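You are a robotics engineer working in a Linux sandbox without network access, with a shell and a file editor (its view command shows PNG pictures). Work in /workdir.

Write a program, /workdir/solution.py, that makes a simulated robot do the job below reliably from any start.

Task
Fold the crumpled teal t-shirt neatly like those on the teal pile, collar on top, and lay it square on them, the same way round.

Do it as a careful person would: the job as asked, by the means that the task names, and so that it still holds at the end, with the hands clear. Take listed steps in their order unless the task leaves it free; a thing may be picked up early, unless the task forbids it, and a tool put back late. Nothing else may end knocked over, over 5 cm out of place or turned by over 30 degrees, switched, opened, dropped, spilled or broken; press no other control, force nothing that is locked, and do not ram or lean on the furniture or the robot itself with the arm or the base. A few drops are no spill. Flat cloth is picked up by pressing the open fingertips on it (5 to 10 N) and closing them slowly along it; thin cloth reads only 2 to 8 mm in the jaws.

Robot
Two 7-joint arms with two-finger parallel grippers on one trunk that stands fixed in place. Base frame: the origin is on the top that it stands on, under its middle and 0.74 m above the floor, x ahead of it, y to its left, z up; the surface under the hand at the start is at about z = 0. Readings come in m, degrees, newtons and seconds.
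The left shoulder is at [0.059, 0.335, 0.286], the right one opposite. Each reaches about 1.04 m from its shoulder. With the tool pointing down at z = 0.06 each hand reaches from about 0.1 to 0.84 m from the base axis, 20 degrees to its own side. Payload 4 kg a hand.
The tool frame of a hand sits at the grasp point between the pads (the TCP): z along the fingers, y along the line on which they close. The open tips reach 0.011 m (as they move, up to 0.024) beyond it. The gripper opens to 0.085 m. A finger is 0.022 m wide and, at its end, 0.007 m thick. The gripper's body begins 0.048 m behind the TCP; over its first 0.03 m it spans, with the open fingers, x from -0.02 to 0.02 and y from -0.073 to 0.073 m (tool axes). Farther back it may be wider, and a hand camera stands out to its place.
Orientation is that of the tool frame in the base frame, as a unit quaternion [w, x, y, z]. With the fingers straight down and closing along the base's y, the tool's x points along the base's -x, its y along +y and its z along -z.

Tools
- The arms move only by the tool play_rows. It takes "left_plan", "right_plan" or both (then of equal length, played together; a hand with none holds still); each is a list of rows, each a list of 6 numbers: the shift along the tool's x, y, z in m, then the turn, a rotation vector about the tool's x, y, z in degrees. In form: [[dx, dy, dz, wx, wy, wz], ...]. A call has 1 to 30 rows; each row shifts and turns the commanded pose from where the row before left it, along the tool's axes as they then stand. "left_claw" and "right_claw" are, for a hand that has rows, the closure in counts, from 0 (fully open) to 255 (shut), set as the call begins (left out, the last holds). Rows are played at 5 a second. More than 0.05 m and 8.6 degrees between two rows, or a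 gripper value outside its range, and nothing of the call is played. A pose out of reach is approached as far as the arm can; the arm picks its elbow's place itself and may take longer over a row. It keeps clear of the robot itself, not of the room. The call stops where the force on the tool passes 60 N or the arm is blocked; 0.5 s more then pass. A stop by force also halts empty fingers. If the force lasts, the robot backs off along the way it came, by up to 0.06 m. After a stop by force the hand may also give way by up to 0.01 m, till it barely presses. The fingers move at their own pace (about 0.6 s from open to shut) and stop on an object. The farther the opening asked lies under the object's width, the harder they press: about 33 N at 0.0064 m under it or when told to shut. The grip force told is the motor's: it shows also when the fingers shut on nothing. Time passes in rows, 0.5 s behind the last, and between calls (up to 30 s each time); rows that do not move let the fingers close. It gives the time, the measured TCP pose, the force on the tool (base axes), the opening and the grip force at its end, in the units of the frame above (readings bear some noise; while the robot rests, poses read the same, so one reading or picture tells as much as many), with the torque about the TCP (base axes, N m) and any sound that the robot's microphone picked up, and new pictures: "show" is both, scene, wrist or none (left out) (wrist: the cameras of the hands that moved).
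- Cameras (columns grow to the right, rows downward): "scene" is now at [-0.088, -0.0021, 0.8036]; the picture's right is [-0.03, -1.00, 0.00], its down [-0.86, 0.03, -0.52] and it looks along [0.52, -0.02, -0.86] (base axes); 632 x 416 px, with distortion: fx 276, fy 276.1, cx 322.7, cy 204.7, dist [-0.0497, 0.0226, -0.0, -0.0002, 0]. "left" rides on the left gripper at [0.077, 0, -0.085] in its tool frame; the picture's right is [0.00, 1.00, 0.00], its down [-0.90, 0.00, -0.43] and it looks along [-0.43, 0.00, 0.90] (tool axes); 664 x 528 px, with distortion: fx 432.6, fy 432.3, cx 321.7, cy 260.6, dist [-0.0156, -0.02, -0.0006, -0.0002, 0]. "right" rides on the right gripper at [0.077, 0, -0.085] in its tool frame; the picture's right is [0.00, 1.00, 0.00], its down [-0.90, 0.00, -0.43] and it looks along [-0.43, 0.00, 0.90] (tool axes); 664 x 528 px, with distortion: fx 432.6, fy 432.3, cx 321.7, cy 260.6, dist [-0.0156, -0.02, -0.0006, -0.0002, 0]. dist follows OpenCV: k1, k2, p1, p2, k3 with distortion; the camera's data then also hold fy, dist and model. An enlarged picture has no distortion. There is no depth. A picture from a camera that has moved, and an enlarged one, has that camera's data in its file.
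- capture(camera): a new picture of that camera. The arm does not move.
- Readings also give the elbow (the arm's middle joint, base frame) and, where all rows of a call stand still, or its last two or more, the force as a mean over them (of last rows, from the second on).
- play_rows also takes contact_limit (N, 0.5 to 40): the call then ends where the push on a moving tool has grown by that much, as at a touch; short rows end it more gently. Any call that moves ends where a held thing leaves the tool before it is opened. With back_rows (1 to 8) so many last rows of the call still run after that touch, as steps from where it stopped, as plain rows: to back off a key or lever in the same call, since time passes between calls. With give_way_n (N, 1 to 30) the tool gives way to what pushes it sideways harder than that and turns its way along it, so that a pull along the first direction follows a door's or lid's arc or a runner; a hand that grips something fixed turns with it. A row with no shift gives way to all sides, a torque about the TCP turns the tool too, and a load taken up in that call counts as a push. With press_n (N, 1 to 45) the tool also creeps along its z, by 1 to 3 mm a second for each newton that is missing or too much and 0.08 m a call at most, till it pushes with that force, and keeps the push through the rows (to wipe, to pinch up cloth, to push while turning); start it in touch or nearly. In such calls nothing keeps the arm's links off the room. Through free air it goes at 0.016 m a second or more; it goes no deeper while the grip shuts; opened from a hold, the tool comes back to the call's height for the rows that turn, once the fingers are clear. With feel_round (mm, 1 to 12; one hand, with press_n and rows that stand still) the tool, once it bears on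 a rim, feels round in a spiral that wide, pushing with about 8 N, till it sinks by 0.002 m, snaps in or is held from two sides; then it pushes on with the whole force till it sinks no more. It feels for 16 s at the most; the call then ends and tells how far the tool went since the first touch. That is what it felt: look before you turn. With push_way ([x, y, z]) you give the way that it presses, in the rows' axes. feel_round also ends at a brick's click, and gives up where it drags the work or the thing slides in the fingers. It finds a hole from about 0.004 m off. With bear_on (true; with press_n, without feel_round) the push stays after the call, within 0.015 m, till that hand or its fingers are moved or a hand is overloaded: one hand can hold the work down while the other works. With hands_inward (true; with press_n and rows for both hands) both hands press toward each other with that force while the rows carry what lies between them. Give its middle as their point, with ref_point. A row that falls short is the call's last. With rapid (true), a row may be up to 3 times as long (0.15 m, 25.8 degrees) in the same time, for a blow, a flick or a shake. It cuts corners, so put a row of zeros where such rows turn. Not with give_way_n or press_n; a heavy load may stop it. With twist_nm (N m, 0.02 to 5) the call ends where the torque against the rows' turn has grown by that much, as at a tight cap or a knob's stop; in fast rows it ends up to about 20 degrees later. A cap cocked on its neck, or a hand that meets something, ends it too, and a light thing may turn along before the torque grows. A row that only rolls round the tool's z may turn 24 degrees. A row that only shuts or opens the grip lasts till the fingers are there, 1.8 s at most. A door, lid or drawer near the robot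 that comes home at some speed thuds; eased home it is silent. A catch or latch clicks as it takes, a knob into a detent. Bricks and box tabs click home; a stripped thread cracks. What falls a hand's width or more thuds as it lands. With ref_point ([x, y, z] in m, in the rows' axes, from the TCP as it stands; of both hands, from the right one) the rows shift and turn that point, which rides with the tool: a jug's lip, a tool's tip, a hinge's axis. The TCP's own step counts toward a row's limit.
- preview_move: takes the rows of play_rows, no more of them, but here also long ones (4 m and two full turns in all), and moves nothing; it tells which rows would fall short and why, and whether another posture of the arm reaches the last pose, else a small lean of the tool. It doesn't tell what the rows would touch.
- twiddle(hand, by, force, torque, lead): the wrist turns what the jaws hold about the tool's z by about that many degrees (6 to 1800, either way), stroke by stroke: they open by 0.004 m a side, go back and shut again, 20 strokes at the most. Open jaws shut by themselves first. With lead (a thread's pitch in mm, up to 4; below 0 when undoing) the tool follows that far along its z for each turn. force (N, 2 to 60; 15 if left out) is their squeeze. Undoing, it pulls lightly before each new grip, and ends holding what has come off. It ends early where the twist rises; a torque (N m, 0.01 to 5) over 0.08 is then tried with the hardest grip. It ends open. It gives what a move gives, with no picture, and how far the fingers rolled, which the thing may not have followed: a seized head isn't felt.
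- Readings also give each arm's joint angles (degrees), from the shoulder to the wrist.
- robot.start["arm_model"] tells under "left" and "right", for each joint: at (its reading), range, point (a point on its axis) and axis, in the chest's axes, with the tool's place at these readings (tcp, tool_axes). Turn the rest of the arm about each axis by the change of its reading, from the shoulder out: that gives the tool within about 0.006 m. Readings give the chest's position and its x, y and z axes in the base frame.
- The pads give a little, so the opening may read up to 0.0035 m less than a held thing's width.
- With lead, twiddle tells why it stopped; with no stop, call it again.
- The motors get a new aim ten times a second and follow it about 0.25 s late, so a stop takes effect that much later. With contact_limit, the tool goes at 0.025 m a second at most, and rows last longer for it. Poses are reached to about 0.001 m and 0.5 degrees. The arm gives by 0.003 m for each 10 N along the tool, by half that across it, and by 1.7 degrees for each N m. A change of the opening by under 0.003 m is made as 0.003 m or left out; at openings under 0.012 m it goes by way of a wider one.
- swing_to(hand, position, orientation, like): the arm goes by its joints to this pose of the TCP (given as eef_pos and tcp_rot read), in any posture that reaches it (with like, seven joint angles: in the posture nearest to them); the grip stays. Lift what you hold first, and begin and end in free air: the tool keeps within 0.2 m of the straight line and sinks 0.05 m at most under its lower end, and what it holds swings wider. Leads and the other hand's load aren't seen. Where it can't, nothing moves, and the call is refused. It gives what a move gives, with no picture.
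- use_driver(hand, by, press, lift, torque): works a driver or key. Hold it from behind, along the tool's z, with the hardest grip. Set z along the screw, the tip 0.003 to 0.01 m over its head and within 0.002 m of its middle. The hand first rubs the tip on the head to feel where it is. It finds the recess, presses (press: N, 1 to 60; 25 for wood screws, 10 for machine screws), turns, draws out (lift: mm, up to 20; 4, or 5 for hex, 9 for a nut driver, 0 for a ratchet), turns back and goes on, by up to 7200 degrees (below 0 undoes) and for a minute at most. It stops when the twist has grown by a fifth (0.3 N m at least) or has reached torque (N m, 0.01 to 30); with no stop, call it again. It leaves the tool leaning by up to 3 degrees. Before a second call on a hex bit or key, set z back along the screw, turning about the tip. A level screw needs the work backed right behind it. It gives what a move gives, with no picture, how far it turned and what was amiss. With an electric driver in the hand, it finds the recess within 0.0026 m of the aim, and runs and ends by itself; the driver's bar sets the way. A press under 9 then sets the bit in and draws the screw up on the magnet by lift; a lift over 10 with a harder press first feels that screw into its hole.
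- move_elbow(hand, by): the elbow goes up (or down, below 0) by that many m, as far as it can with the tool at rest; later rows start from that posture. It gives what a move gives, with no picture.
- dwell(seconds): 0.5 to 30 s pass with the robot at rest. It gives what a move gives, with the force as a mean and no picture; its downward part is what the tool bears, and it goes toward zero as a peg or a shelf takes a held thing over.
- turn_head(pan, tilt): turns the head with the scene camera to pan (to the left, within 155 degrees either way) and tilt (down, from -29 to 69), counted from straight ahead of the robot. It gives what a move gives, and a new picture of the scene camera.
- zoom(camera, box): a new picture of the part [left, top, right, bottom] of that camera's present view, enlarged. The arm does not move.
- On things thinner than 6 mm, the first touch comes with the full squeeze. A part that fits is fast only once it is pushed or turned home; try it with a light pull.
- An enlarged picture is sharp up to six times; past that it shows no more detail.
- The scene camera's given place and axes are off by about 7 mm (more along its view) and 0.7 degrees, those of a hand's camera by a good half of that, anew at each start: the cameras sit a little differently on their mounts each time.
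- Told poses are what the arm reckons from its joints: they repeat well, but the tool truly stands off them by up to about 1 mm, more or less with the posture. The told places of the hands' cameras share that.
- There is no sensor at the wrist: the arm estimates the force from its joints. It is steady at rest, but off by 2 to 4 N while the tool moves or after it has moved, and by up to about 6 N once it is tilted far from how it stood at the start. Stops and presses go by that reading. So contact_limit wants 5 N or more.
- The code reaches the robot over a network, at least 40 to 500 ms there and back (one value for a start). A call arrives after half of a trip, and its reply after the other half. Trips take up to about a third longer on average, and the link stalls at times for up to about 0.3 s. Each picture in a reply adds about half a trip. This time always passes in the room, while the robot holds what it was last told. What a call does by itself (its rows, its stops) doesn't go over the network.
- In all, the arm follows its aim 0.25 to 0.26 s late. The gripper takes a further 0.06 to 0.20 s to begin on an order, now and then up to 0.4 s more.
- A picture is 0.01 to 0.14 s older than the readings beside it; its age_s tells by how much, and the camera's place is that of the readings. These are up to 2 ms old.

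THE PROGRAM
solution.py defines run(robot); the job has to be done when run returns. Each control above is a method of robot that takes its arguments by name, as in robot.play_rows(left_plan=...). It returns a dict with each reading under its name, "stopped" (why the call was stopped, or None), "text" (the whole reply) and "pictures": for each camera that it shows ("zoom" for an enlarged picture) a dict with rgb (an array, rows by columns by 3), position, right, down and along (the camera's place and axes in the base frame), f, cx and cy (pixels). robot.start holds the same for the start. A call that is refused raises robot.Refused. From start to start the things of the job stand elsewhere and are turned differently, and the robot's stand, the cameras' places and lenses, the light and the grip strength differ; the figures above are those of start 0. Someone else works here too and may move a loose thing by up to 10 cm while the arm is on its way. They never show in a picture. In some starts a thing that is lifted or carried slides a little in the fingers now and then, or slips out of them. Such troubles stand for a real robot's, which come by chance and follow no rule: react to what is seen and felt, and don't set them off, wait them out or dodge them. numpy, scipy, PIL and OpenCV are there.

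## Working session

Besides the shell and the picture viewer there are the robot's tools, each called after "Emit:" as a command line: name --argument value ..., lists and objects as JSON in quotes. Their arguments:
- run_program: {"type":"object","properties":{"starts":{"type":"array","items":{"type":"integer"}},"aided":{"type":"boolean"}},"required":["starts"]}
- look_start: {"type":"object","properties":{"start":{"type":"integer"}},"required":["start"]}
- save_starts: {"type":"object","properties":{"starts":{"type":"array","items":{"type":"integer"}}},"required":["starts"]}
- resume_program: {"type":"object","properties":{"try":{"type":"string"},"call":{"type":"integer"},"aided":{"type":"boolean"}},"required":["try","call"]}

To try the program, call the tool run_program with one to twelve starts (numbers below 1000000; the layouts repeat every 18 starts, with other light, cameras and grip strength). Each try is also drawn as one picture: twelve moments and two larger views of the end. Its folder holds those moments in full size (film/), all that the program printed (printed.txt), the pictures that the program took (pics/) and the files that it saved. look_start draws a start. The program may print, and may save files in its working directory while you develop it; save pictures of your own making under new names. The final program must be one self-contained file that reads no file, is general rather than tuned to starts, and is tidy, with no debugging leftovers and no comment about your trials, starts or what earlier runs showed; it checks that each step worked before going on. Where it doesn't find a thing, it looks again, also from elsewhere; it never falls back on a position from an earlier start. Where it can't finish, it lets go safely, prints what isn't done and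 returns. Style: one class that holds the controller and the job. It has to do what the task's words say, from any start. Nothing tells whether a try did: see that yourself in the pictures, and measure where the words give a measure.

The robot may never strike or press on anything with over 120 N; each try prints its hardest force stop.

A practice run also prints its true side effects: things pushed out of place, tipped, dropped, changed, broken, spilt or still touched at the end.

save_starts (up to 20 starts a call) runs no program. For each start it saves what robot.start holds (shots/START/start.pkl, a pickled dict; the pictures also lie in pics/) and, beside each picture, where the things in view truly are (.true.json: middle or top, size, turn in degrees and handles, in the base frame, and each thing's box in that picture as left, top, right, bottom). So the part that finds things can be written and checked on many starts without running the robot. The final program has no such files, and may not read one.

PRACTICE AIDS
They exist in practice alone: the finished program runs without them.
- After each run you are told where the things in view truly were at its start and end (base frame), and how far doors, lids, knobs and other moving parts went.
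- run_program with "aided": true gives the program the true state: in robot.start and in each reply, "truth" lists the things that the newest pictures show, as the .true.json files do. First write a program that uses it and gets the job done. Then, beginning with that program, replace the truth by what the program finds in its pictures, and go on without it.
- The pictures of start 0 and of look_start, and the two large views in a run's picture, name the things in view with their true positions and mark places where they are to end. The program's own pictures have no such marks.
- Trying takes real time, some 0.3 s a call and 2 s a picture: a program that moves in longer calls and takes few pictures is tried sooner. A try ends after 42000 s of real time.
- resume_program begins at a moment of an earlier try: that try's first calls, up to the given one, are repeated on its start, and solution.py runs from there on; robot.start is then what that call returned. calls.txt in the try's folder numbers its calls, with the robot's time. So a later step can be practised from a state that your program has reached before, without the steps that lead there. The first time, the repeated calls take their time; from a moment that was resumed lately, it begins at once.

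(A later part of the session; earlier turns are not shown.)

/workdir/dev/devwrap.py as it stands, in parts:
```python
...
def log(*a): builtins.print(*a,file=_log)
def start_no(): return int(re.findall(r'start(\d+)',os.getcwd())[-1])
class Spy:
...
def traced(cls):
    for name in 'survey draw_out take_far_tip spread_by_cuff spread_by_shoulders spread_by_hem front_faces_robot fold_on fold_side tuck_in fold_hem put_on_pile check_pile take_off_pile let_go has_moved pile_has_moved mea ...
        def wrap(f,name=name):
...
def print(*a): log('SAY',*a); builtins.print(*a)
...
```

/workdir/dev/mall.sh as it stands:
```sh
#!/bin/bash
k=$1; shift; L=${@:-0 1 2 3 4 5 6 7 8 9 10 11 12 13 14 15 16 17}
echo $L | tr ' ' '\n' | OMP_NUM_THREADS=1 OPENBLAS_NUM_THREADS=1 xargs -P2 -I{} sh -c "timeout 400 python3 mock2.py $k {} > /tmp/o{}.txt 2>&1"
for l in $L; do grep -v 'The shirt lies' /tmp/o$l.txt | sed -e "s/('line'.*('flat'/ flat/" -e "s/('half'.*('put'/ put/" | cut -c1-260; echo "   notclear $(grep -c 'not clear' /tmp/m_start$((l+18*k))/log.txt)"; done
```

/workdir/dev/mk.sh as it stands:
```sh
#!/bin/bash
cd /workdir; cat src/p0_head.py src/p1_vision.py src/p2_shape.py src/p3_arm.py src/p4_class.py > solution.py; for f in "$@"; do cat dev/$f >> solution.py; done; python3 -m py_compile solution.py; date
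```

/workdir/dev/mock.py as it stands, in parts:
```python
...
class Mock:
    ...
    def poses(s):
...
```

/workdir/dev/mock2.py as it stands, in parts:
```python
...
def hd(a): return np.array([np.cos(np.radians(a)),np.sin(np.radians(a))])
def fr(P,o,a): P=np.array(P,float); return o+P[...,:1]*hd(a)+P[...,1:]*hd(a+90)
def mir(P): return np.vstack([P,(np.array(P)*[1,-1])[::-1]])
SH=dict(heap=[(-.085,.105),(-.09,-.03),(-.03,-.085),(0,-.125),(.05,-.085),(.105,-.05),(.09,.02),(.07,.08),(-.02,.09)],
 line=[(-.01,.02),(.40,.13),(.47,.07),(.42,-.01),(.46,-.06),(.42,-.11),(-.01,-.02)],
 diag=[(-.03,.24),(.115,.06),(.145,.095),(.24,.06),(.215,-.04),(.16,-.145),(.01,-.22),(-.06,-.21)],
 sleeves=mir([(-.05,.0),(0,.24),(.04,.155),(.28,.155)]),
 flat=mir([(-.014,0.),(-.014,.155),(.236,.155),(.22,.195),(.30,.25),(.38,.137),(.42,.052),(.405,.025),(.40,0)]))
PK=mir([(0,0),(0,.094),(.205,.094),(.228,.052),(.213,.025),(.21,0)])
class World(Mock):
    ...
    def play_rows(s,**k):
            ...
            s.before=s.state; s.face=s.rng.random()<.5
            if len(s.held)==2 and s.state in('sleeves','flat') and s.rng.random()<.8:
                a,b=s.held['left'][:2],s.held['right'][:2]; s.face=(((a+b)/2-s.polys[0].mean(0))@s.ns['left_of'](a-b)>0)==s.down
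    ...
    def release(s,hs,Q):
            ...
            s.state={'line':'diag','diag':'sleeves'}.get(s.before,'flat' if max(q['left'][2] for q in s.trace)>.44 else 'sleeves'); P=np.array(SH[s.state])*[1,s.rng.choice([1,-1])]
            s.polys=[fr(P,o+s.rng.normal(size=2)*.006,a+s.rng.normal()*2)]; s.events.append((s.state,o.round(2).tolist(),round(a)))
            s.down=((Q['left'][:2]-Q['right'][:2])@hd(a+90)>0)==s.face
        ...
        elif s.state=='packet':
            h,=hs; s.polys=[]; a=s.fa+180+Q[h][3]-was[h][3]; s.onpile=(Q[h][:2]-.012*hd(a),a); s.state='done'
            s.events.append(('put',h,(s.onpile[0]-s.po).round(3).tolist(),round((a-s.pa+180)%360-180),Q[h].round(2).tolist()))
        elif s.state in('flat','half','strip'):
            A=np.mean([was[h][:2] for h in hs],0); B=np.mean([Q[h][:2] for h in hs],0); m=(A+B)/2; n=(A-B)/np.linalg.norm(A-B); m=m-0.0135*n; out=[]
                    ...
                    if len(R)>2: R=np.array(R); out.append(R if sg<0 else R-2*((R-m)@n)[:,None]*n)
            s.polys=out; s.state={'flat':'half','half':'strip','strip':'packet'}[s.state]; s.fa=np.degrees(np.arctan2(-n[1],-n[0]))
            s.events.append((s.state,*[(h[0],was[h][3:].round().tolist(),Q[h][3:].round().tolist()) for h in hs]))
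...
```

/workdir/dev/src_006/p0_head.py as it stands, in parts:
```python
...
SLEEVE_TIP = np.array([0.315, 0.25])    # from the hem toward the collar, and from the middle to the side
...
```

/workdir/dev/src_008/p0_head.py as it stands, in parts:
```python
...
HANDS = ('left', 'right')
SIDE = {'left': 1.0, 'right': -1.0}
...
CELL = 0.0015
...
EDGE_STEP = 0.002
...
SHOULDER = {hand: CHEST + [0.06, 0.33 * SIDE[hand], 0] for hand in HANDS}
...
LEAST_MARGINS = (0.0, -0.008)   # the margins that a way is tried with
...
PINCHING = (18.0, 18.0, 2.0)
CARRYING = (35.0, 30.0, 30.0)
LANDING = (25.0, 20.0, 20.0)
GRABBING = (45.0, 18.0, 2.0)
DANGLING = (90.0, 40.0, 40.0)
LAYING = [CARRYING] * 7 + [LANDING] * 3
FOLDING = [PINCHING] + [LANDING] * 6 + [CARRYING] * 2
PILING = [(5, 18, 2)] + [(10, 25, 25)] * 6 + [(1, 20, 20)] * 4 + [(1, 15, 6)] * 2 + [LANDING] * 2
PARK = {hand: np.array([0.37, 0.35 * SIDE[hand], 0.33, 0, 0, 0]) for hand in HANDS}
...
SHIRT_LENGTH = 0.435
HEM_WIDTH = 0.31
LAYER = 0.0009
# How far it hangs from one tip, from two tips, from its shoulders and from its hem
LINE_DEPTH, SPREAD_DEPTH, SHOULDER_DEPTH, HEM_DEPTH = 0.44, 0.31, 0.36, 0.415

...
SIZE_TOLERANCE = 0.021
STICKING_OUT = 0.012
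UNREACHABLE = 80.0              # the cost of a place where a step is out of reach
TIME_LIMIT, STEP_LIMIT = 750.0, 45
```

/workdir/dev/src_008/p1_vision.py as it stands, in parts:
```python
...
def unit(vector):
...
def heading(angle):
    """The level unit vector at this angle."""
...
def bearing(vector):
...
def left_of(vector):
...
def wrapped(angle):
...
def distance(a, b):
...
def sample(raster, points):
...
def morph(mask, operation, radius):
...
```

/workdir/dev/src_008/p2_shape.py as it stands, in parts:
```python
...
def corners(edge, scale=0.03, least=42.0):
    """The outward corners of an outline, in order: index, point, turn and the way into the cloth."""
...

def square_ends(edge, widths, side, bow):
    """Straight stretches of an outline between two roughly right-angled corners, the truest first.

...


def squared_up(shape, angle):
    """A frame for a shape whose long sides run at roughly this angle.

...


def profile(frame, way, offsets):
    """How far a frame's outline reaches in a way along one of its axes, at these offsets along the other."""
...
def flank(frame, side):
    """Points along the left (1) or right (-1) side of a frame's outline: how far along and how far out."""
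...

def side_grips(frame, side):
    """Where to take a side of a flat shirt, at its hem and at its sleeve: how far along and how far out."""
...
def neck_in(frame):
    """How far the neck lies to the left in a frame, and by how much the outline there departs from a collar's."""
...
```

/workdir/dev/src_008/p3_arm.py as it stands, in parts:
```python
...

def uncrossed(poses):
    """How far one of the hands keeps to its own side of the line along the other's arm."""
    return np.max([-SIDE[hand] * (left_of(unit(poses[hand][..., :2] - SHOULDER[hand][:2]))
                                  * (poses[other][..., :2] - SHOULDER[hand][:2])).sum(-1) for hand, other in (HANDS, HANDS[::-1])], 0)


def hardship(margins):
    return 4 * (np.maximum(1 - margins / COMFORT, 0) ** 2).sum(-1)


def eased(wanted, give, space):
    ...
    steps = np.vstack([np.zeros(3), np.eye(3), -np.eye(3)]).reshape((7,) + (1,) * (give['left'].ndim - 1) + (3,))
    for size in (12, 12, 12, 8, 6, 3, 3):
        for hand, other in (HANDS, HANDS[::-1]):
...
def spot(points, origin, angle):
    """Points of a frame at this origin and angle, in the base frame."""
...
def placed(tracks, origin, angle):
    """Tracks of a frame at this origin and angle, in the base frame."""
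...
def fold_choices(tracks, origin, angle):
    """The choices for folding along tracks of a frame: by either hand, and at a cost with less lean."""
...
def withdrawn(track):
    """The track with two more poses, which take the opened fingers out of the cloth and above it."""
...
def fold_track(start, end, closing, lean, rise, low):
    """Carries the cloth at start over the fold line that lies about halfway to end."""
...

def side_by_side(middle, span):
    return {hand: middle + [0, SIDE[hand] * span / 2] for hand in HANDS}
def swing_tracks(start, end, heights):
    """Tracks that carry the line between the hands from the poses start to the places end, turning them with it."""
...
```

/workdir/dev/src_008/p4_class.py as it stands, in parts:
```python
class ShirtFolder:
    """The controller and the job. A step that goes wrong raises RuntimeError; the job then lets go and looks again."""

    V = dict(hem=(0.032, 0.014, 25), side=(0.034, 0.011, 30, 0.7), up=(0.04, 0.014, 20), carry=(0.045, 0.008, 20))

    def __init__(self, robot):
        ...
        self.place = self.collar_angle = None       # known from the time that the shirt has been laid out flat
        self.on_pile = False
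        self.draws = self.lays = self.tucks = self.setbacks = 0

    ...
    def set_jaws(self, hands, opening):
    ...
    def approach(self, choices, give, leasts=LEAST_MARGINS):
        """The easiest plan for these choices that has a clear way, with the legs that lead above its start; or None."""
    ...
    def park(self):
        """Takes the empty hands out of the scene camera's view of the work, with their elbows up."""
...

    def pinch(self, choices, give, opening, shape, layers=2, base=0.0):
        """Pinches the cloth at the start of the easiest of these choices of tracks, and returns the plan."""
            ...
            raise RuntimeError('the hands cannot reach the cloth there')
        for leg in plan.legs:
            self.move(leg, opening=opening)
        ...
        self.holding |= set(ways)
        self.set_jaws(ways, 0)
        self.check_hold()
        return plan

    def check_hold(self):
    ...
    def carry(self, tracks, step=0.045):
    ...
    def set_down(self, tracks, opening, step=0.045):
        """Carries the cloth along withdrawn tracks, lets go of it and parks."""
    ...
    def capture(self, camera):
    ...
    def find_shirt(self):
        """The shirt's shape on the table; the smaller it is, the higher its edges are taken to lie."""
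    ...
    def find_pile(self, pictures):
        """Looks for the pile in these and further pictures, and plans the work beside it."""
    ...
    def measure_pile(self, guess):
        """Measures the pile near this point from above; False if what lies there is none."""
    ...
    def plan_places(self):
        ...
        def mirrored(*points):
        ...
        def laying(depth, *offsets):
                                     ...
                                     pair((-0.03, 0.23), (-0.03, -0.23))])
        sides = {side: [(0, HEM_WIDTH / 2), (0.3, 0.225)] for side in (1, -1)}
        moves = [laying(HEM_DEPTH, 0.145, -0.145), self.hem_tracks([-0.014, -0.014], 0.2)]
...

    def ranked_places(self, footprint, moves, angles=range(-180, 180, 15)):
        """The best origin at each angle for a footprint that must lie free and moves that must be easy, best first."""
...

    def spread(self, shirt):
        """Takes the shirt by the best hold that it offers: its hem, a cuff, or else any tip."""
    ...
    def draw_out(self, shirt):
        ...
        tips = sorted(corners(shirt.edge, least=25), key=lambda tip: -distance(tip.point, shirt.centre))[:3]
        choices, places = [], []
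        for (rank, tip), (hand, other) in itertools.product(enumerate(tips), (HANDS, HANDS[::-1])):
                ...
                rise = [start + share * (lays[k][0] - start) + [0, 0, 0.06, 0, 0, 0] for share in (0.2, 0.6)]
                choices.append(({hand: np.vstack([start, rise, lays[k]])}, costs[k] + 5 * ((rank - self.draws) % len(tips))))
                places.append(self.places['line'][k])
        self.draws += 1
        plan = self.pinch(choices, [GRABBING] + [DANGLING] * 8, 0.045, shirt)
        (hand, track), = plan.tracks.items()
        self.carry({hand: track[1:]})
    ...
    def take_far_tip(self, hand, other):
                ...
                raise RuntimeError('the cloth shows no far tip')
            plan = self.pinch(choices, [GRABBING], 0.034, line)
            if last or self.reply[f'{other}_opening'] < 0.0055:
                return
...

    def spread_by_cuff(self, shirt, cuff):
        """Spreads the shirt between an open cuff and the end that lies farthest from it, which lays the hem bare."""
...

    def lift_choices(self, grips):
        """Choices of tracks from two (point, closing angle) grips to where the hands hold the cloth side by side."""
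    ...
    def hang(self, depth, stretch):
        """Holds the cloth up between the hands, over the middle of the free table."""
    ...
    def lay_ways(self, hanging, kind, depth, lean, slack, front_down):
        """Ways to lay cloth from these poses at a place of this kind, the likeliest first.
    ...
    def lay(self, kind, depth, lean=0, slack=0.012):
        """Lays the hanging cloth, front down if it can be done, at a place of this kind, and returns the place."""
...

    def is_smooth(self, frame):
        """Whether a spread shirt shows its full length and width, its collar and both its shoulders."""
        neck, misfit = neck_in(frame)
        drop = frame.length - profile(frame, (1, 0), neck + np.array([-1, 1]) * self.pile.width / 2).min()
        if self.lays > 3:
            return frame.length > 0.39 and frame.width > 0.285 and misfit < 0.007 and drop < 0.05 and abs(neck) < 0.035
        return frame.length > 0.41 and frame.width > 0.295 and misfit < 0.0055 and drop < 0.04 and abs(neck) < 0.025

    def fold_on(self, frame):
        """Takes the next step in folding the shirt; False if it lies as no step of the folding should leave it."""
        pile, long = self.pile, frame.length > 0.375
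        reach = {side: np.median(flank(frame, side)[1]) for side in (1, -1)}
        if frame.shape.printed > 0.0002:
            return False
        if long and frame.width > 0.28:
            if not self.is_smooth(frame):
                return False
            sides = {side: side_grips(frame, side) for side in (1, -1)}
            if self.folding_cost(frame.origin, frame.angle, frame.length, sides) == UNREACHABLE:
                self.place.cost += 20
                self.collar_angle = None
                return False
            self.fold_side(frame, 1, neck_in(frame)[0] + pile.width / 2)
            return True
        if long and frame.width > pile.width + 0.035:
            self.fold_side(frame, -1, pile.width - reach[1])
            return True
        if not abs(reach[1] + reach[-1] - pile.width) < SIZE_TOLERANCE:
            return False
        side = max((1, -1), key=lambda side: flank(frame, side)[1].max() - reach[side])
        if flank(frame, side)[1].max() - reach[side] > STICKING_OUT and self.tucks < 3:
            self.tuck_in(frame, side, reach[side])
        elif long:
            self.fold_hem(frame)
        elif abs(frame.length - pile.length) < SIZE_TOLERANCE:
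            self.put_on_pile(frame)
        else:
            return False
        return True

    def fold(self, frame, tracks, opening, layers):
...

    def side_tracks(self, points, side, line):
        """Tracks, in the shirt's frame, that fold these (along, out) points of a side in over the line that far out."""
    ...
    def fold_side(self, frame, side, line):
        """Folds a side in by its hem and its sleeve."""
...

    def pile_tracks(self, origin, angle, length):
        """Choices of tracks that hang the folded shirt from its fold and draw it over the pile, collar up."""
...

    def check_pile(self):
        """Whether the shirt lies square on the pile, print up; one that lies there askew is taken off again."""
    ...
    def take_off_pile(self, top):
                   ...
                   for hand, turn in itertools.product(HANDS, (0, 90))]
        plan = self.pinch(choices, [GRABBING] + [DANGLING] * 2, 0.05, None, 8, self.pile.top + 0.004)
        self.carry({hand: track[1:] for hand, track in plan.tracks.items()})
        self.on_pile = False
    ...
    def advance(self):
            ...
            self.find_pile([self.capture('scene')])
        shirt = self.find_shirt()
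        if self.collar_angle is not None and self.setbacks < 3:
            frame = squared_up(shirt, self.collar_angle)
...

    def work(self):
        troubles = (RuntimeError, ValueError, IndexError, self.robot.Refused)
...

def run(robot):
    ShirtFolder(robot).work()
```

```bash
cd /workdir/src && python3 - <<'E'
import re
def sub(f,a,b):
    s=open(f).read(); assert s.count(a)==1,(f,a[:60],s.count(a)); open(f,'w').write(s.replace(a,b))
def between(f,a,z,b):
    s=open(f).read(); i=s.index(a); j=s.index(z,i); open(f,'w').write(s[:i]+b+s[j:])

# ---- shapes
between('p2_shape.py','def square_ends(','def squared_up(','''def hems_of(edge):
    """The pairs of corners of an outline that may be those of the hem, the likeliest first."""
    hems, run = [], int(0.09 / EDGE_STEP)
    for first, second in itertools.permutations(corners(edge), 2):
        width = distance(first.point, second.point)
        steps = (second.index - first.index) % len(edge)
        if abs(width - HEM_WIDTH) > 0.04 or steps * EDGE_STEP > 1.25 * width:
            continue
        inward = left_of(unit(second.point - first.point))
        sag = abs((edge[(first.index + np.arange(steps)) % len(edge)] - first.point) @ inward).max()
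        sides = edge[np.array([first.index - run, second.index + run]) % len(edge)] - [first.point, second.point]
        skew = abs(wrapped(bearing(sides) - bearing(inward))).max()
        flaws = np.array([sag / 0.025, skew / 35, abs(width - HEM_WIDTH) / 0.04])
        if flaws.max() < 1 and flaws.sum() < 1.7 and np.linalg.norm(sides, axis=1).min() > 0.076:
            hems.append((flaws.sum(), np.array([first.point, second.point])))
    return [points for _, points in sorted(hems, key=lambda hem: hem[0])]


def straight_run(edge, index, way):
    """How far, and in what direction, an outline goes on straight from an index, forward (1) or back (-1)."""
    points = edge[(index + way * np.arange(3, 100)) % len(edge)]
    steps = points - points[0]
    count = next((n for n in range(8, len(steps)) if abs(steps[:n] @ left_of(unit(steps[n]))).max() > 0.005), -1)
    return distance(points[count], edge[index]), unit(steps[count - 4])


def cuffs_of(edge):
    """The middles of the cuffs that an outline may show, each with the way into its sleeve; the likeliest first."""
    cuffs = []
    for corner in corners(edge, least=60):
        runs = [straight_run(edge, corner.index, way) for way in (1, -1)]
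        (width, across), (length, inward) = sorted(runs, key=lambda run: run[0])
        flaws = np.array([abs(width - CUFF_WIDTH) / 0.025, abs(across @ inward) / 0.2, (0.16 - length) / 0.075])
        if flaws.max() < 1:
            cuffs.append((np.maximum(flaws, 0).sum(), corner.point + width / 2 * across, inward))
    return [cuff[1:] for cuff in sorted(cuffs, key=lambda cuff: cuff[0])]


def tips_of(shape):
    """The corners of a shape, first those that end the largest lobes and lie farthest out."""
    bulk = morph(morph(shape.mask, cv2.MORPH_OPEN, 0.06), cv2.MORPH_DILATE, 0.003)
    lobes = ndimage.label(shape.mask & ~bulk)[0]
    sizes = CELL * np.sqrt(np.r_[0, np.bincount(lobes.ravel())[1:]])
    return sorted(corners(shape.edge, least=25), reverse=True, key=lambda tip: (
        distance(tip.point, shape.centre) + 3 * sizes[sample(lobes, tip.point + 0.003 * tip.inward)]))


''')
sub('p2_shape.py','def side_grips(frame, side):','''def outermost(frame, way):
    """The point of a frame's outline that lies farthest in this way."""
    return frame.edge[(frame.edge @ way).argmax()]


def side_grips(frame, side):''')

# ---- head
sub('p0_head.py',"PILING = [(5, 18, 2)] + [(10, 25, 25)] * 6 + [(1, 20, 20)] * 4 + [(1, 15, 6)] * 2 + [LANDING] * 2",
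 "PILING = [(10, 22, 2)] + [(12, 25, 25)] * 2 + [(15, 40, 40)] * 7 + [(10, 35, 25)] * 3 + [(15, 40, 40)] * 2")
sub('p0_head.py','HEM_WIDTH = 0.31\n','HEM_WIDTH, CUFF_WIDTH = 0.31, 0.095\n')
sub('p0_head.py',"# How far it hangs from one tip, from two tips, from its shoulders and from its hem\nLINE_DEPTH, SPREAD_DEPTH, SHOULDER_DEPTH, HEM_DEPTH = 0.44, 0.31, 0.36, 0.415",
"# Its shoulder's end and its sleeve's tip: how far below the top and how far out from the neck\nSHOULDER_END, SLEEVE_TIP = (0.043, 0.135), (0.115, 0.236)\n# How far it hangs from one tip, from two tips and from its hem\nLINE_DEPTH, SPREAD_DEPTH, HEM_DEPTH = 0.44, 0.31, 0.415")
sub('p0_head.py','STICKING_OUT = 0.012\n','STICKING_OUT = 0.012\nSHRUG = 0.073                   # how far a shoulder is drawn in to uncurl its sleeve\n')

# ---- arms
between('p3_arm.py','def uncrossed(','def hardship(','''def uncrossed(poses):
    """How far the hands keep to their own sides: of each other, or one of the line along the other's arm."""
    sides = [poses['left'][..., 1] - poses['right'][..., 1]]
    for hand, other in (HANDS, HANDS[::-1]):
        along, to_other = (poses[name][..., :2] - SHOULDER[hand][:2] for name in (hand, other))
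        sides.append(-SIDE[hand] * (left_of(unit(along)) * to_other).sum(-1))
    return np.max(sides, 0)


''')
sub('p3_arm.py','for size in (12, 12, 12, 8, 6, 3, 3):','for size in (24, 16, 12, 12, 8, 6, 3, 3):')
sub('p3_arm.py','def side_by_side(','''def shrug_tracks(tops):
    """Tracks that lift the shoulders of a flat shirt, at these points of its top edge, and lay them in toward the neck."""
    tracks = np.array([fold_track((along - 0.012, out), (along - 0.014, out - np.sign(out) * SHRUG), 0, 0, 1.8, 0.012)
                       for along, out in tops])
    tracks[:, 1:6, 0] -= 0.25 * (tracks[:, 1:6, 2] - 0.012)
    return tracks


def pull_tracks(tips, length, neck):
    """Tracks that draw the sleeves of a shrugged shirt out again, by these tips."""
    tracks = []
    for along, out in tips:
        side = np.sign(out)
        reach, inset = min(side * (out - neck) + SHRUG, SLEEVE_TIP[1]), np.array([-0.005, -0.014 * side])
        end = [length - SLEEVE_TIP[0], neck + side * (reach - 0.01)]
        tracks.append(fold_track(inset + [along, out], inset + end, 90, 20, 0.6, 0.008))
    return np.array(tracks)


def side_by_side(''')

# ---- class
f='p4_class.py'
sub(f,"side=(0.034, 0.011, 30, 0.7)","side=(0.036, 0.013, 30, 0.7)")
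sub(f,"carry=(0.045, 0.008, 20))","carry=(0.045, 0.008, 20), uncurl=True)")
sub(f,"        self.on_pile = False\n        self.draws","        self.sleeves = 'curled'                     # then 'shrugged', then 'out'\n        self.on_pile = False\n        self.draws")
between(f,'    def pinch(self','        for leg in plan.legs:','''    def pinch(self, plan, opening, shape, layers=2, base=0.0):
        """Pinches the cloth at the start of a plan's tracks."""
        if not plan:
            raise RuntimeError('the hands cannot reach the cloth there')
''')
sub(f,"        self.set_jaws(ways, 0)\n        self.check_hold()\n        return plan\n","        self.set_jaws(ways, 0)\n        self.check_hold()\n")
between(f,"        sides = {side: [(0, HEM_WIDTH / 2), (0.3, 0.225)]",'    def ranked_places(','''        sides = {side: [(-0.02, 0.162), (0.315, 0.24)] for side in (1, -1)}
        moves = [laying(HEM_DEPTH, 0.145, -0.145), self.hem_tracks([-0.03, -0.03], 0.2)]
        moves += [self.side_tracks(points, side, self.pile.width / 2) for side, points in sides.items()]
        moves += [tracks[:, :1] for tracks in moves[1:]]
        footprint = mirrored([-0.015, 0.16], [-0.015, 0.05], [0.12, 0.16], [0.23, 0.2], [0.3, 0.235], [0.38, 0.14],
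                             [0.41, 0.05])
        flat = self.ranked_places(footprint, moves)[:16]
        for place in flat:
            place.cost += self.folding_cost(place.origin, place.angle, (-0.03, 0.425), sides, LEAST_MARGINS[:1])
        self.places = {'line': line, 'spread': spread, 'flat': flat}

    def folding_cost(self, origin, angle, ends, sides, leasts=LEAST_MARGINS):
        """How hard it is to fold and pile a flat shirt that lies here, with these ends and these grips on its sides."""
        hem, top = ends
        line = top - self.pile.length
        folds = [self.hem_tracks([hem, hem], line)]
        folds += [self.side_tracks(points, side, self.pile.width / 2) for side, points in sides.items()]
        tasks = [(fold_choices(tracks, origin, angle), FOLDING) for tracks in folds]
        tasks.append((self.pile_choices(spot([line, 0], origin, angle), angle, self.pile.length), PILING))
        cost = 0.0
        for choices, give in tasks:
            plan = self.approach(choices, give, leasts)
            if not plan:
                return UNREACHABLE
            cost += plan.cost
        return min(cost + 20 * (not self.can_uncurl(origin, angle, top, leasts)), UNREACHABLE - 1)

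    def can_uncurl(self, origin, angle, top, leasts=LEAST_MARGINS):
        """Whether the hands reach the shoulders and the sleeves of a flat shirt that lies here."""
        shrug = shrug_tracks([(top - SHOULDER_END[0], side * SHOULDER_END[1]) for side in (1, -1)])
        pull = pull_tracks([(top - 0.095, side * 0.175) for side in (1, -1)], top, 0)
        return all(self.approach(fold_choices(tracks, origin, angle), FOLDING, leasts) for tracks in (shrug, pull))

''')
between(f,'    def spread(self, shirt):','        choices, places = [], []','''    def spread(self, shirt, hem=None):
        """Takes the shirt by the best hold that it offers: its hem, a cuff, or else any tip."""
        hems, cuffs = hems_of(shirt.edge) if hem is None else [hem], cuffs_of(shirt.edge)
        promising = self.lays < 6 and self.setbacks < 2
        self.lays += 1
        if promising and hems and shirt.area > 0.07:
            self.spread_by_hem(shirt, hems[0])
        elif promising and cuffs and shirt.area > 0.055:
            self.spread_by_cuff(shirt, *cuffs[0])
        else:
            self.lays = 0
            self.draw_out(shirt)

    def draw_out(self, shirt):
        """Takes the cloth by a tip, draws it out in a line and spreads it between that tip and the far one."""
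        tips = tips_of(shirt)[:3]
''')
sub(f,"costs[k] + 5 * ((rank - self.draws) % len(tips))))","costs[k] + 30 * ((rank - self.draws // 2) % len(tips))))")
sub(f,"        plan = self.pinch(choices, [GRABBING] + [DANGLING] * 8, 0.045, shirt)\n","        plan = self.approach(choices, [GRABBING] + [DANGLING] * 8)\n        self.pinch(plan, 0.045, shirt)\n")
sub(f,"            plan = self.pinch(choices, [GRABBING], 0.034, line)\n","            plan = self.approach(choices, [GRABBING])\n            self.pinch(plan, 0.034, line)\n")
between(f,'    def spread_by_cuff(','    def lift_choices(','''    def spread_by_cuff(self, shirt, cuff, sleeve):
        """Spreads the shirt between an open cuff and the end that lies farthest from it, which lays the hem bare."""
        far = shirt.edge[distance(shirt.edge, cuff).argmax()]
        near = shirt.edge[distance(shirt.edge, far) < 0.035]
        inward = unit(near.mean(0) - far + 0.01 * unit(shirt.centre - far))
        grips = [(cuff + 0.014 * sleeve, bearing(sleeve)), (far + 0.018 * inward, bearing(inward))]
        self.pinch(self.approach(self.lift_choices(grips), [GRABBING] + [CARRYING] * 3), 0.038, shirt)
        self.hang(SPREAD_DEPTH, stretch=True)
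        self.lay('spread', SPREAD_DEPTH)

    def spread_by_hem(self, shirt, hem):
        """Holds the shirt up by these corners of its hem and lays it out flat on its front."""
        opening, inset, lean = self.V['hem']
        across = unit(hem[1] - hem[0])
        grips = [(corner + inset * left_of(across) + 0.014 * sign * across, bearing(across) + 90)
                 for corner, sign in zip(hem, (1, -1))]
        lifts, whole, give = self.lift_choices(grips), [], [PINCHING] + [CARRYING] * 3
        for lift, cost in lifts:
            side = np.sign((lift['right'][0, :2] - lift['left'][0, :2]) @ across) * (-1 if shirt.printed > 0.0002 else 1)
            hanging = {hand: np.r_[track[-1, :2], HEM_DEPTH + 0.05, track[-1, 3:]] for hand, track in lift.items()}
            for way in self.lay_ways(hanging, 'flat', HEM_DEPTH, lean, 0, side)[:7]:
                whole.append(({hand: np.vstack([lift[hand], way.tracks[hand]]) for hand in HANDS}, cost + way.cost))
        self.pinch(self.approach(whole, give + LAYING) or self.approach(lifts, give), opening, shirt)
        self.hang(HEM_DEPTH, stretch=False)
        self.place = self.lay('flat', HEM_DEPTH, lean, slack=-0.005)
        self.collar_angle, self.sleeves, self.tucks = self.place.angle, 'curled', 0

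''')
between(f,'    def is_smooth(','    def side_tracks(','''    def is_smooth(self, frame):
        """Whether a spread shirt shows its full length and width, its collar and both its shoulders."""
        neck, misfit = neck_in(frame)
        drop = frame.length - profile(frame, (1, 0), neck + np.array([-1, 1]) * self.pile.width / 2).min()
        if self.lays > 3:
            return frame.length > 0.385 and frame.width > 0.285 and misfit < 0.007 and drop < 0.05 and abs(neck) < 0.035
        return frame.length > 0.39 and frame.width > 0.295 and misfit < 0.0055 and drop < 0.04 and abs(neck) < 0.025

    def fold_on(self, frame):
        """Takes the next step in folding the shirt; False if it lies as no step of the folding should leave it."""
        pile, long = self.pile, frame.length > 0.375
        reach = {side: np.median(flank(frame, side)[1]) for side in (1, -1)}
        if frame.shape.printed > 0.0002:
            return False
        if long and frame.width > 0.28:
            return self.begin_folding(frame)
        if long and frame.width > pile.width + 0.035:
            self.fold_side(frame, -1, pile.width - reach[1])
            return True
        if not abs(reach[1] + reach[-1] - pile.width - (0 if long else 0.009)) < SIZE_TOLERANCE:
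            return False
        side = max((1, -1), key=lambda side: flank(frame, side)[1].max() - reach[side])
        if flank(frame, side)[1].max() - reach[side] > STICKING_OUT and self.tucks < 3:
            self.tuck_in(frame, side, reach[side])
        elif long:
            self.fold_hem(frame)
        elif abs(frame.length - pile.length) < SIZE_TOLERANCE:
            self.put_on_pile(frame)
        else:
            return False
        return True

    def begin_folding(self, frame):
        """Straightens the sleeves of a flat shirt, or folds its first side; False if it has to be laid anew."""
        if self.sleeves == 'shrugged':
            self.pull_sleeves(frame)
            return True
        if not self.is_smooth(frame):
            return False
        sides = {side: side_grips(frame, side) for side in (1, -1)}
        if self.folding_cost(frame.origin, frame.angle, (0, frame.length), sides) == UNREACHABLE:
            self.place.cost += 20
            return False
        curled = self.sleeves == 'curled' and min(grips[1][1] for grips in sides.values()) < SLEEVE_TIP[1] - 0.015
        if self.V['uncurl'] and curled and self.can_uncurl(frame.origin, frame.angle, frame.length):
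            self.shrug(frame)
        else:
            self.fold_side(frame, 1, neck_in(frame)[0] + self.pile.width / 2)
        return True

    def fold(self, frame, tracks, opening, layers):
        plan = self.approach(fold_choices(tracks, frame.origin, frame.angle), FOLDING)
        self.pinch(plan, opening, frame.shape, layers)
        self.set_down({hand: track[1:] for hand, track in plan.tracks.items()}, 0.03, 0.03)

    def shrug(self, frame):
        """Lifts the shoulders and lays them inward, so that the sleeves unroll and trail behind them."""
        offsets = neck_in(frame)[0] + np.array([1, -1]) * SHOULDER_END[1]
        self.fold(frame, shrug_tracks(zip(profile(frame, (1, 0), offsets), offsets)), 0.034, 2)
        self.sleeves = 'shrugged'

    def pull_sleeves(self, frame):
        """Draws the sleeves out by their tips till the shoulders lie flat again."""
        tips = [outermost(frame, (0.5, side)) for side in (1, -1)]
        self.fold(frame, pull_tracks(tips, frame.length, neck_in(frame)[0]), 0.034, 2)
        self.sleeves = 'out'

''')
between(f,'    def pile_tracks(','    def check_pile(','''    def pile_choices(self, origin, angle, length):
        """Choices of tracks that hang the folded shirt from the ends of its fold and draw it over the pile, collar up."""
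        _, inset, lean = self.V['carry']
        pile, depth = self.pile, length - inset - 0.015
        high, end = depth + pile.top + 0.06, (pile.length + length) / 2 - depth
        up = [(inset, 0), (0.045, 0.06), (0.12, 0.16), (0.16, high)]
        choices = []
        for side, bulge, beyond in itertools.product((1, -1), (0, 0.12), (0.035, 0.012)):
            if side * heading(pile.angle)[0] > 0.5:
                continue
            start = end + depth + beyond
            down = [(start, high, 0), (start, depth + pile.top, 0.2), (start - 0.06, depth + pile.top - 0.025, 0.3),
                    (end + depth / 2 - 0.02, depth / 2 + pile.top + 0.015, 0.7), (end + 0.02, pile.top + 0.045, 1),
                    (end, pile.top + 0.018, 1)]
            lift, put = {}, {}
            for hand in HANDS:
                out = side * SIDE[hand] * (pile.width / 2 - 0.022)
                lift[hand] = placed([[along, out, z, 90, 0, 0] for along, z in up], origin, angle)
                track = withdrawn([[along, -out, z, 0, share * lean, 0] for along, z, share in down])
                put[hand] = placed(track, pile.origin, pile.angle)
            swing = swing_tracks(*({hand: part[hand][k] for hand in HANDS} for part, k in ((lift, -1), (put, 0))), [high] * 5)
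            for hand in HANDS:
                swing[hand][1:-1, 0] += bulge * np.array([0.7, 1, 0.9])
                put[hand][:, 3] = swing[hand][-1, 3]
            tracks = {hand: np.vstack([lift[hand], swing[hand][1:-1], put[hand]]) for hand in HANDS}
            choices.append((tracks, 5 * bulge + 150 * (0.035 - beyond)))
        return choices

    def put_on_pile(self, packet):
        if not self.measure_pile(self.pile.centre):
            self.park()
            self.find_pile([self.capture('scene')])
        self.park()
        plan = self.approach(self.pile_choices(packet.origin, packet.angle, packet.length), PILING)
        self.pinch(plan, self.V['carry'][0], packet.shape, 8)
        self.collar_angle = None
        self.carry({hand: track[1:4] for hand, track in plan.tracks.items()}, 0.035)
        self.carry({hand: track[4:8] for hand, track in plan.tracks.items()})
        self.on_pile = True
        self.set_down({hand: track[8:] for hand, track in plan.tracks.items()}, 0.045, 0.025)

''')
sub(f,"        plan = self.pinch(choices, [GRABBING] + [DANGLING] * 2, 0.05, None, 8, self.pile.top + 0.004)\n","        plan = self.approach(choices, [GRABBING] + [DANGLING] * 2)\n        self.pinch(plan, 0.05, None, 8, self.pile.top + 0.004)\n")
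between(f,'        shirt = self.find_shirt()\n        if self.collar_angle','    def work(','''        shirt, hem = self.find_shirt(), None
        if self.collar_angle is not None and self.setbacks < 3:
            frame = squared_up(shirt, self.collar_angle)
            self.collar_angle = frame.angle
            if self.fold_on(frame):
                return False
            if frame.length > 0.36 and frame.width > 0.27:
                hem = spot([outermost(frame, (-1, side)) for side in (1, -1)], frame.origin, frame.angle)
        self.collar_angle = None
        self.spread(shirt, hem)
        return False

''')
E
cd ../dev; cat mock.py | head -120
```

```text
import numpy as np, pickle, glob, sys, os
from scipy.spatial.transform import Rotation as Rot
from cam import load
from kin import Arm
ONES=np.ones((800,1280))
class Mock:
    Refused=type('Refused',(Exception,),{})
    def __init__(s,ns,start,script):
        s.ns=ns; s.start=pickle.load(open(f'/workdir/shots/{start}/start.pkl','rb')); s.script=script; s.t=0; s.st=dict(s.start); s.truth=None
        s.P={};s.az={}
        for h in ('left','right'):
            R=Rot.from_quat(np.roll(s.start[h+'_tcp_rot'],-1)).as_matrix(); s.P[h]=(np.array(s.start[h+'_eef_pos']),R)
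            fa=ns['bearing'](np.array(s.start[h+'_eef_pos'])-s.start[h+'_elbow'])
            s.az[h]=ns['read_pose'](s.start,h,fa-ns['SIDE'][h]*s.start[h+'_joint angles'][6])[3]
        s.calls=0; s.arm={h:Arm(s.start['arm_model'][h]) for h in s.P}; s.q={h:np.radians(s.start[h+'_joint angles']) for h in s.P}; s.walls=[]; s.minwall=9; s.mingap=9; s.swings=0
    def swing_to(s,hand,position,orientation,like):
        R=Rot.from_quat(np.roll(orientation,-1)).as_matrix(); q,e=s.arm[hand].ik(np.radians(like),np.array(position),R); assert e<1e-3 and np.degrees(abs(q-np.radians(like))).max()<15,(like,np.degrees(q))
        if np.linalg.norm(s.P[hand][0]-position)>0.01: print('   far swing',hand,s.P[hand][0])
        s.az[hand]=-like[6]*s.ns['SIDE'][hand]; s.q[hand]=q; s.P[hand]=(np.array(position),R); s.t+=2; s.calls+=1; s.swings+=1; return s.reply()
    def reply(s,pics=(),stopped=None):
        r=dict(s.st); r.update(t=round(s.t,1),stopped=stopped,text='',pictures={c:s.script.picture(s,c) for c in pics})
        for h,(p,R) in s.P.items():
            r[h+'_joint angles']=np.degrees(s.q[h]).round(1).tolist(); r[h+'_elbow']=s.arm[h].fk(s.q[h])[2][3].tolist()
            r[h+'_eef_pos']=p.tolist(); r[h+'_tcp_rot']=np.roll(Rot.from_matrix(R).as_quat(),1).tolist()
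        if s.truth: r['truth']=s.truth
        return r
    def poses(s):
        out={}
        for h,(p,R) in s.P.items():
            out[h]=s.ns['read_pose']({h+'_eef_pos':p,h+'_tcp_rot':np.roll(Rot.from_matrix(R).as_quat(),1)},h,s.az[h]); s.az[h]=out[h][3]
        return out
    def play_rows(s,left_plan=None,right_plan=None,left_claw=None,right_claw=None,show=None,contact_limit=None,**k):
        s.calls+=1
        pl={h:p for h,p in (('left',left_plan),('right',right_plan)) if p is not None}
        n=len(next(iter(pl.values()))); assert 1<=n<=30 and all(len(p)==n for p in pl.values())
        for h,c in (('left',left_claw),('right',right_claw)):
            if c is not None: assert h in pl and 0<=c<=255 and isinstance(c,int); s.st[h+'_opening']=max(0.0036,0.0855*(1-c/255))
        worst={};stopped=None
        for i in range(n):
            for h in pl:
                r=np.array(pl[h][i]); assert np.isfinite(r).all() and np.linalg.norm(r[:3])<=0.05 and np.linalg.norm(r[3:])<=8.6,(r,)
                p,R=s.P[h]; s.P[h]=(p+R@r[:3],R@Rot.from_rotvec(r[3:],degrees=True).as_matrix())
            Q=s.poses(); B={}; tests=[]
            for h in Q:
                if h in pl: s.q[h],e=s.arm[h].ik(s.q[h],*s.P[h]); tests+=[(h+' ik',0.002-e),(h+' lim',0.2*(np.minimum(s.q[h]-s.arm[h].lim[:,0],s.arm[h].lim[:,1]-s.q[h]).min()-0.005))]
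                J=s.arm[h].fk(s.q[h])[2]; B[h],mg=s.ns['arm_balls'](Q[h],s.P[h][1],J[3],s.ns['SHOULDER'][h],ONES); tests+=[(h+' trunk',mg[0]),(h+' table',mg[1])]
                for o,n_ in s.walls:
                    w=((B[h][0][:,:2]-o)@n_-B[h][1]).min(); s.minwall=min(s.minwall,w); tests.append((h+' wall',w-0.01))
            g=s.ns['gap'](B['left'],B['right']); s.mingap=min(s.mingap,g)
            for key,v in tests+[('gap',g)]:
                if v<worst.get(key,(0.0,))[0]: worst[key]=(round(float(v),3),Q['left'].round(2).tolist(),Q['right'].round(2).tolist())
            s.t+=0.2
            if contact_limit and i==n//2: stopped='stopped by contact'; break
        s.t+=0.7
        if worst: print('   WARN call',s.calls,worst)
        return s.reply({'wrist':list(pl),'scene':['scene'],'both':['scene',*pl]}.get(show,()),stopped)
    def turn_head(s,pan,tilt): s.t+=1; return s.reply(['scene'])
    def zoom(s,camera,box): return s.reply(['zoom'])
    def capture(s,camera): return s.reply([camera])
```

```bash
cd /workdir/dev && python3 - <<'E'
def sub(f,a,b):
    s=open(f).read(); assert s.count(a)==1,(f,a[:60],s.count(a)); open(f,'w').write(s.replace(a,b))
f='mock2.py'
sub(f," flat=mir([(-.014,0.),(-.014,.155),(.236,.155),(.22,.195),(.30,.25),(.38,.137),(.42,.052),(.405,.025),(.40,0)]))",
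""" flat=mir([(-.014,0.),(-.014,.155),(.236,.155),(.225,.19),(.30,.2),(.345,.19),(.375,.137),(.414,.052),(.399,.025),(.394,0)]),
 shrugged=mir([(-.014,0.),(-.014,.155),(.236,.155),(.235,.175),(.325,.175),(.385,.098),(.414,.052),(.399,.025),(.394,0)]),
 out=mir([(-.014,0.),(-.014,.155),(.236,.155),(.22,.19),(.30,.238),(.375,.137),(.414,.052),(.399,.025),(.394,0)]))""")
sub(f,"            s.polys=[fr(P,o+s.rng.normal(size=2)*.006,a+s.rng.normal()*2)];","            s.at=(o+s.rng.normal(size=2)*.006,a+s.rng.normal()*2.5); s.polys=[fr(P,*s.at)];")
sub(f,"""            h,=hs; s.polys=[]; a=s.fa+180+Q[h][3]-was[h][3]; s.onpile=(Q[h][:2]-.012*hd(a),a); s.state='done'
            s.events.append(('put',h,(s.onpile[0]-s.po).round(3).tolist(),round((a-s.pa+180)%360-180),Q[h].round(2).tolist()))
        elif s.state in('flat','half','strip'):""","""            br=lambda W:s.ns['bearing'](W['left'][:2]-W['right'][:2]); s.polys=[]; a=s.fa+180+br(Q)-br(was); s.onpile=((Q['left'][:2]+Q['right'][:2])/2-.023*hd(a),a); s.state='done'
            M=np.array([np.linspace(q['left'][:3],q['right'][:3],5)*1.0 for q in s.trace]); M=M[M[:,0,2]>.2]; M=M[:,2:3]+(M-M[:,2:3])*1.33; B=s.ns['TRUNK_BALLS']; B=B[B[:,2]<.33]
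            cl=(np.linalg.norm(M[...,None,:2]-B[:,:2],axis=-1)-B[:,3]).min()
            s.events.append(('put',(s.onpile[0]-s.po).round(3).tolist(),round((a-s.pa+180)%360-180),'cloth',round(float(cl),3),*[(was[h][3:].round().astype(int).tolist(),Q[h][3:].round().astype(int).tolist()) for h in hs]))
        elif s.state in('flat','shrugged') and min((was[h][:2]-s.at[0])@hd(s.at[1]) for h in hs)>.2:
            s.state={'flat':'shrugged','shrugged':'out'}[s.state]; s.polys=[fr(SH[s.state],*s.at)]; s.events.append(s.state)
        elif s.state in('flat','out','half','strip'):""")
sub(f,"{'flat':'half','half':'strip','strip':'packet'}","{'flat':'half','out':'half','half':'strip','strip':'packet'}")
sub(f,"s.state in('sleeves','flat') and","s.state in('sleeves','flat','out') and")
sub('devwrap.py',"spread_by_shoulders spread_by_hem","shrug pull_sleeves spread_by_hem")
open('e9.py','w').write('''def run(robot):
    R=Spy(robot); s=ShirtFolder(R); k=start_no()//18
    log(s.V)
    try: s.work()
    finally: builtins.print(' '.join(getattr(s,'story',[])),R.t)
''')
E
./mk.sh devwrap.py e9.py; time ./mall.sh 0 0 2 4 13 15 7
```

```text
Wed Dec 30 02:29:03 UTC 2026
== layout 0
survey out tip cuff hem shrug sleeves side side hem pile pile 234.2
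  end done t=234 calls=96 cpu=58 wall=0.088 gap=0.015 swings=10  flat, [0.4, 0.15], -105) shrugged out  put, [0.003, 0.0], 0, 'cloth', 0.056, ([-15, -14, 4], [91, -20, 1]), ([-15, 6, -2], [91, -4, 24]))
   notclear 0
== layout 2
GUARD 199 362.9
survey out tip cuff hem hem hem hem hem out tip cuff hem hem hem 362.9
   notclear 15
== layout 4
Starting this step again: the hands cannot reach the cloth there
Starting this step again: the hands cannot reach the cloth there
Starting this step again: the hands cannot reach the cloth there
Starting this step again: the hands cannot reach the cloth there
GUARD 213 360.4
survey out tip cuff go cuff go out tip cuff go cuff go out tip cuff hem hem hem hem hem out tip cuff hem 360.4
   notclear 50
== layout 13
survey out tip cuff hem shrug sleeves side side hem pile pile 256.4
  end done t=256 calls=104 cpu=67 wall=0.045 gap=0.011 swings=18  flat, [0.13, 0.04], 30) shrugged out  put, [0.001, -0.001], 0, 'cloth', 0.246, ([116, -2, 5], [46, -14, 14]), ([119, -11, 20], [46, 0, 25]))
   notclear 0
== layout 15
survey out tip cuff hem shrug sleeves side side hem pile pile 246.8
  end done t=247 calls=99 cpu=63 wall=0.112 gap=0.008 swings=13  flat, [0.14, -0.05], -30) shrugged out  put, [0.002, 0.0], 0, 'cloth', 0.088, ([62, -1, -3], [91, -20, 0]), ([-118, -1, -3], [-89, -20, 0]))
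   notclear 3
== layout 7
survey out tip cuff hem shrug sleeves side side hem pile pile 248.0
  end done t=248 calls=98 cpu=69 wall=0.052 gap=0.015 swings=12  flat, [0.35, 0.13], -105) shrugged out  put, [0.003, 0.0], 0, 'cloth', 0.009, ([-15, -14, 4], [91, -20, -1]), ([-15, 6, -2], [91, -20, 21]))
   notclear 11
real	3m27.771s
user	6m36.416s
sys	0m6.760s
```

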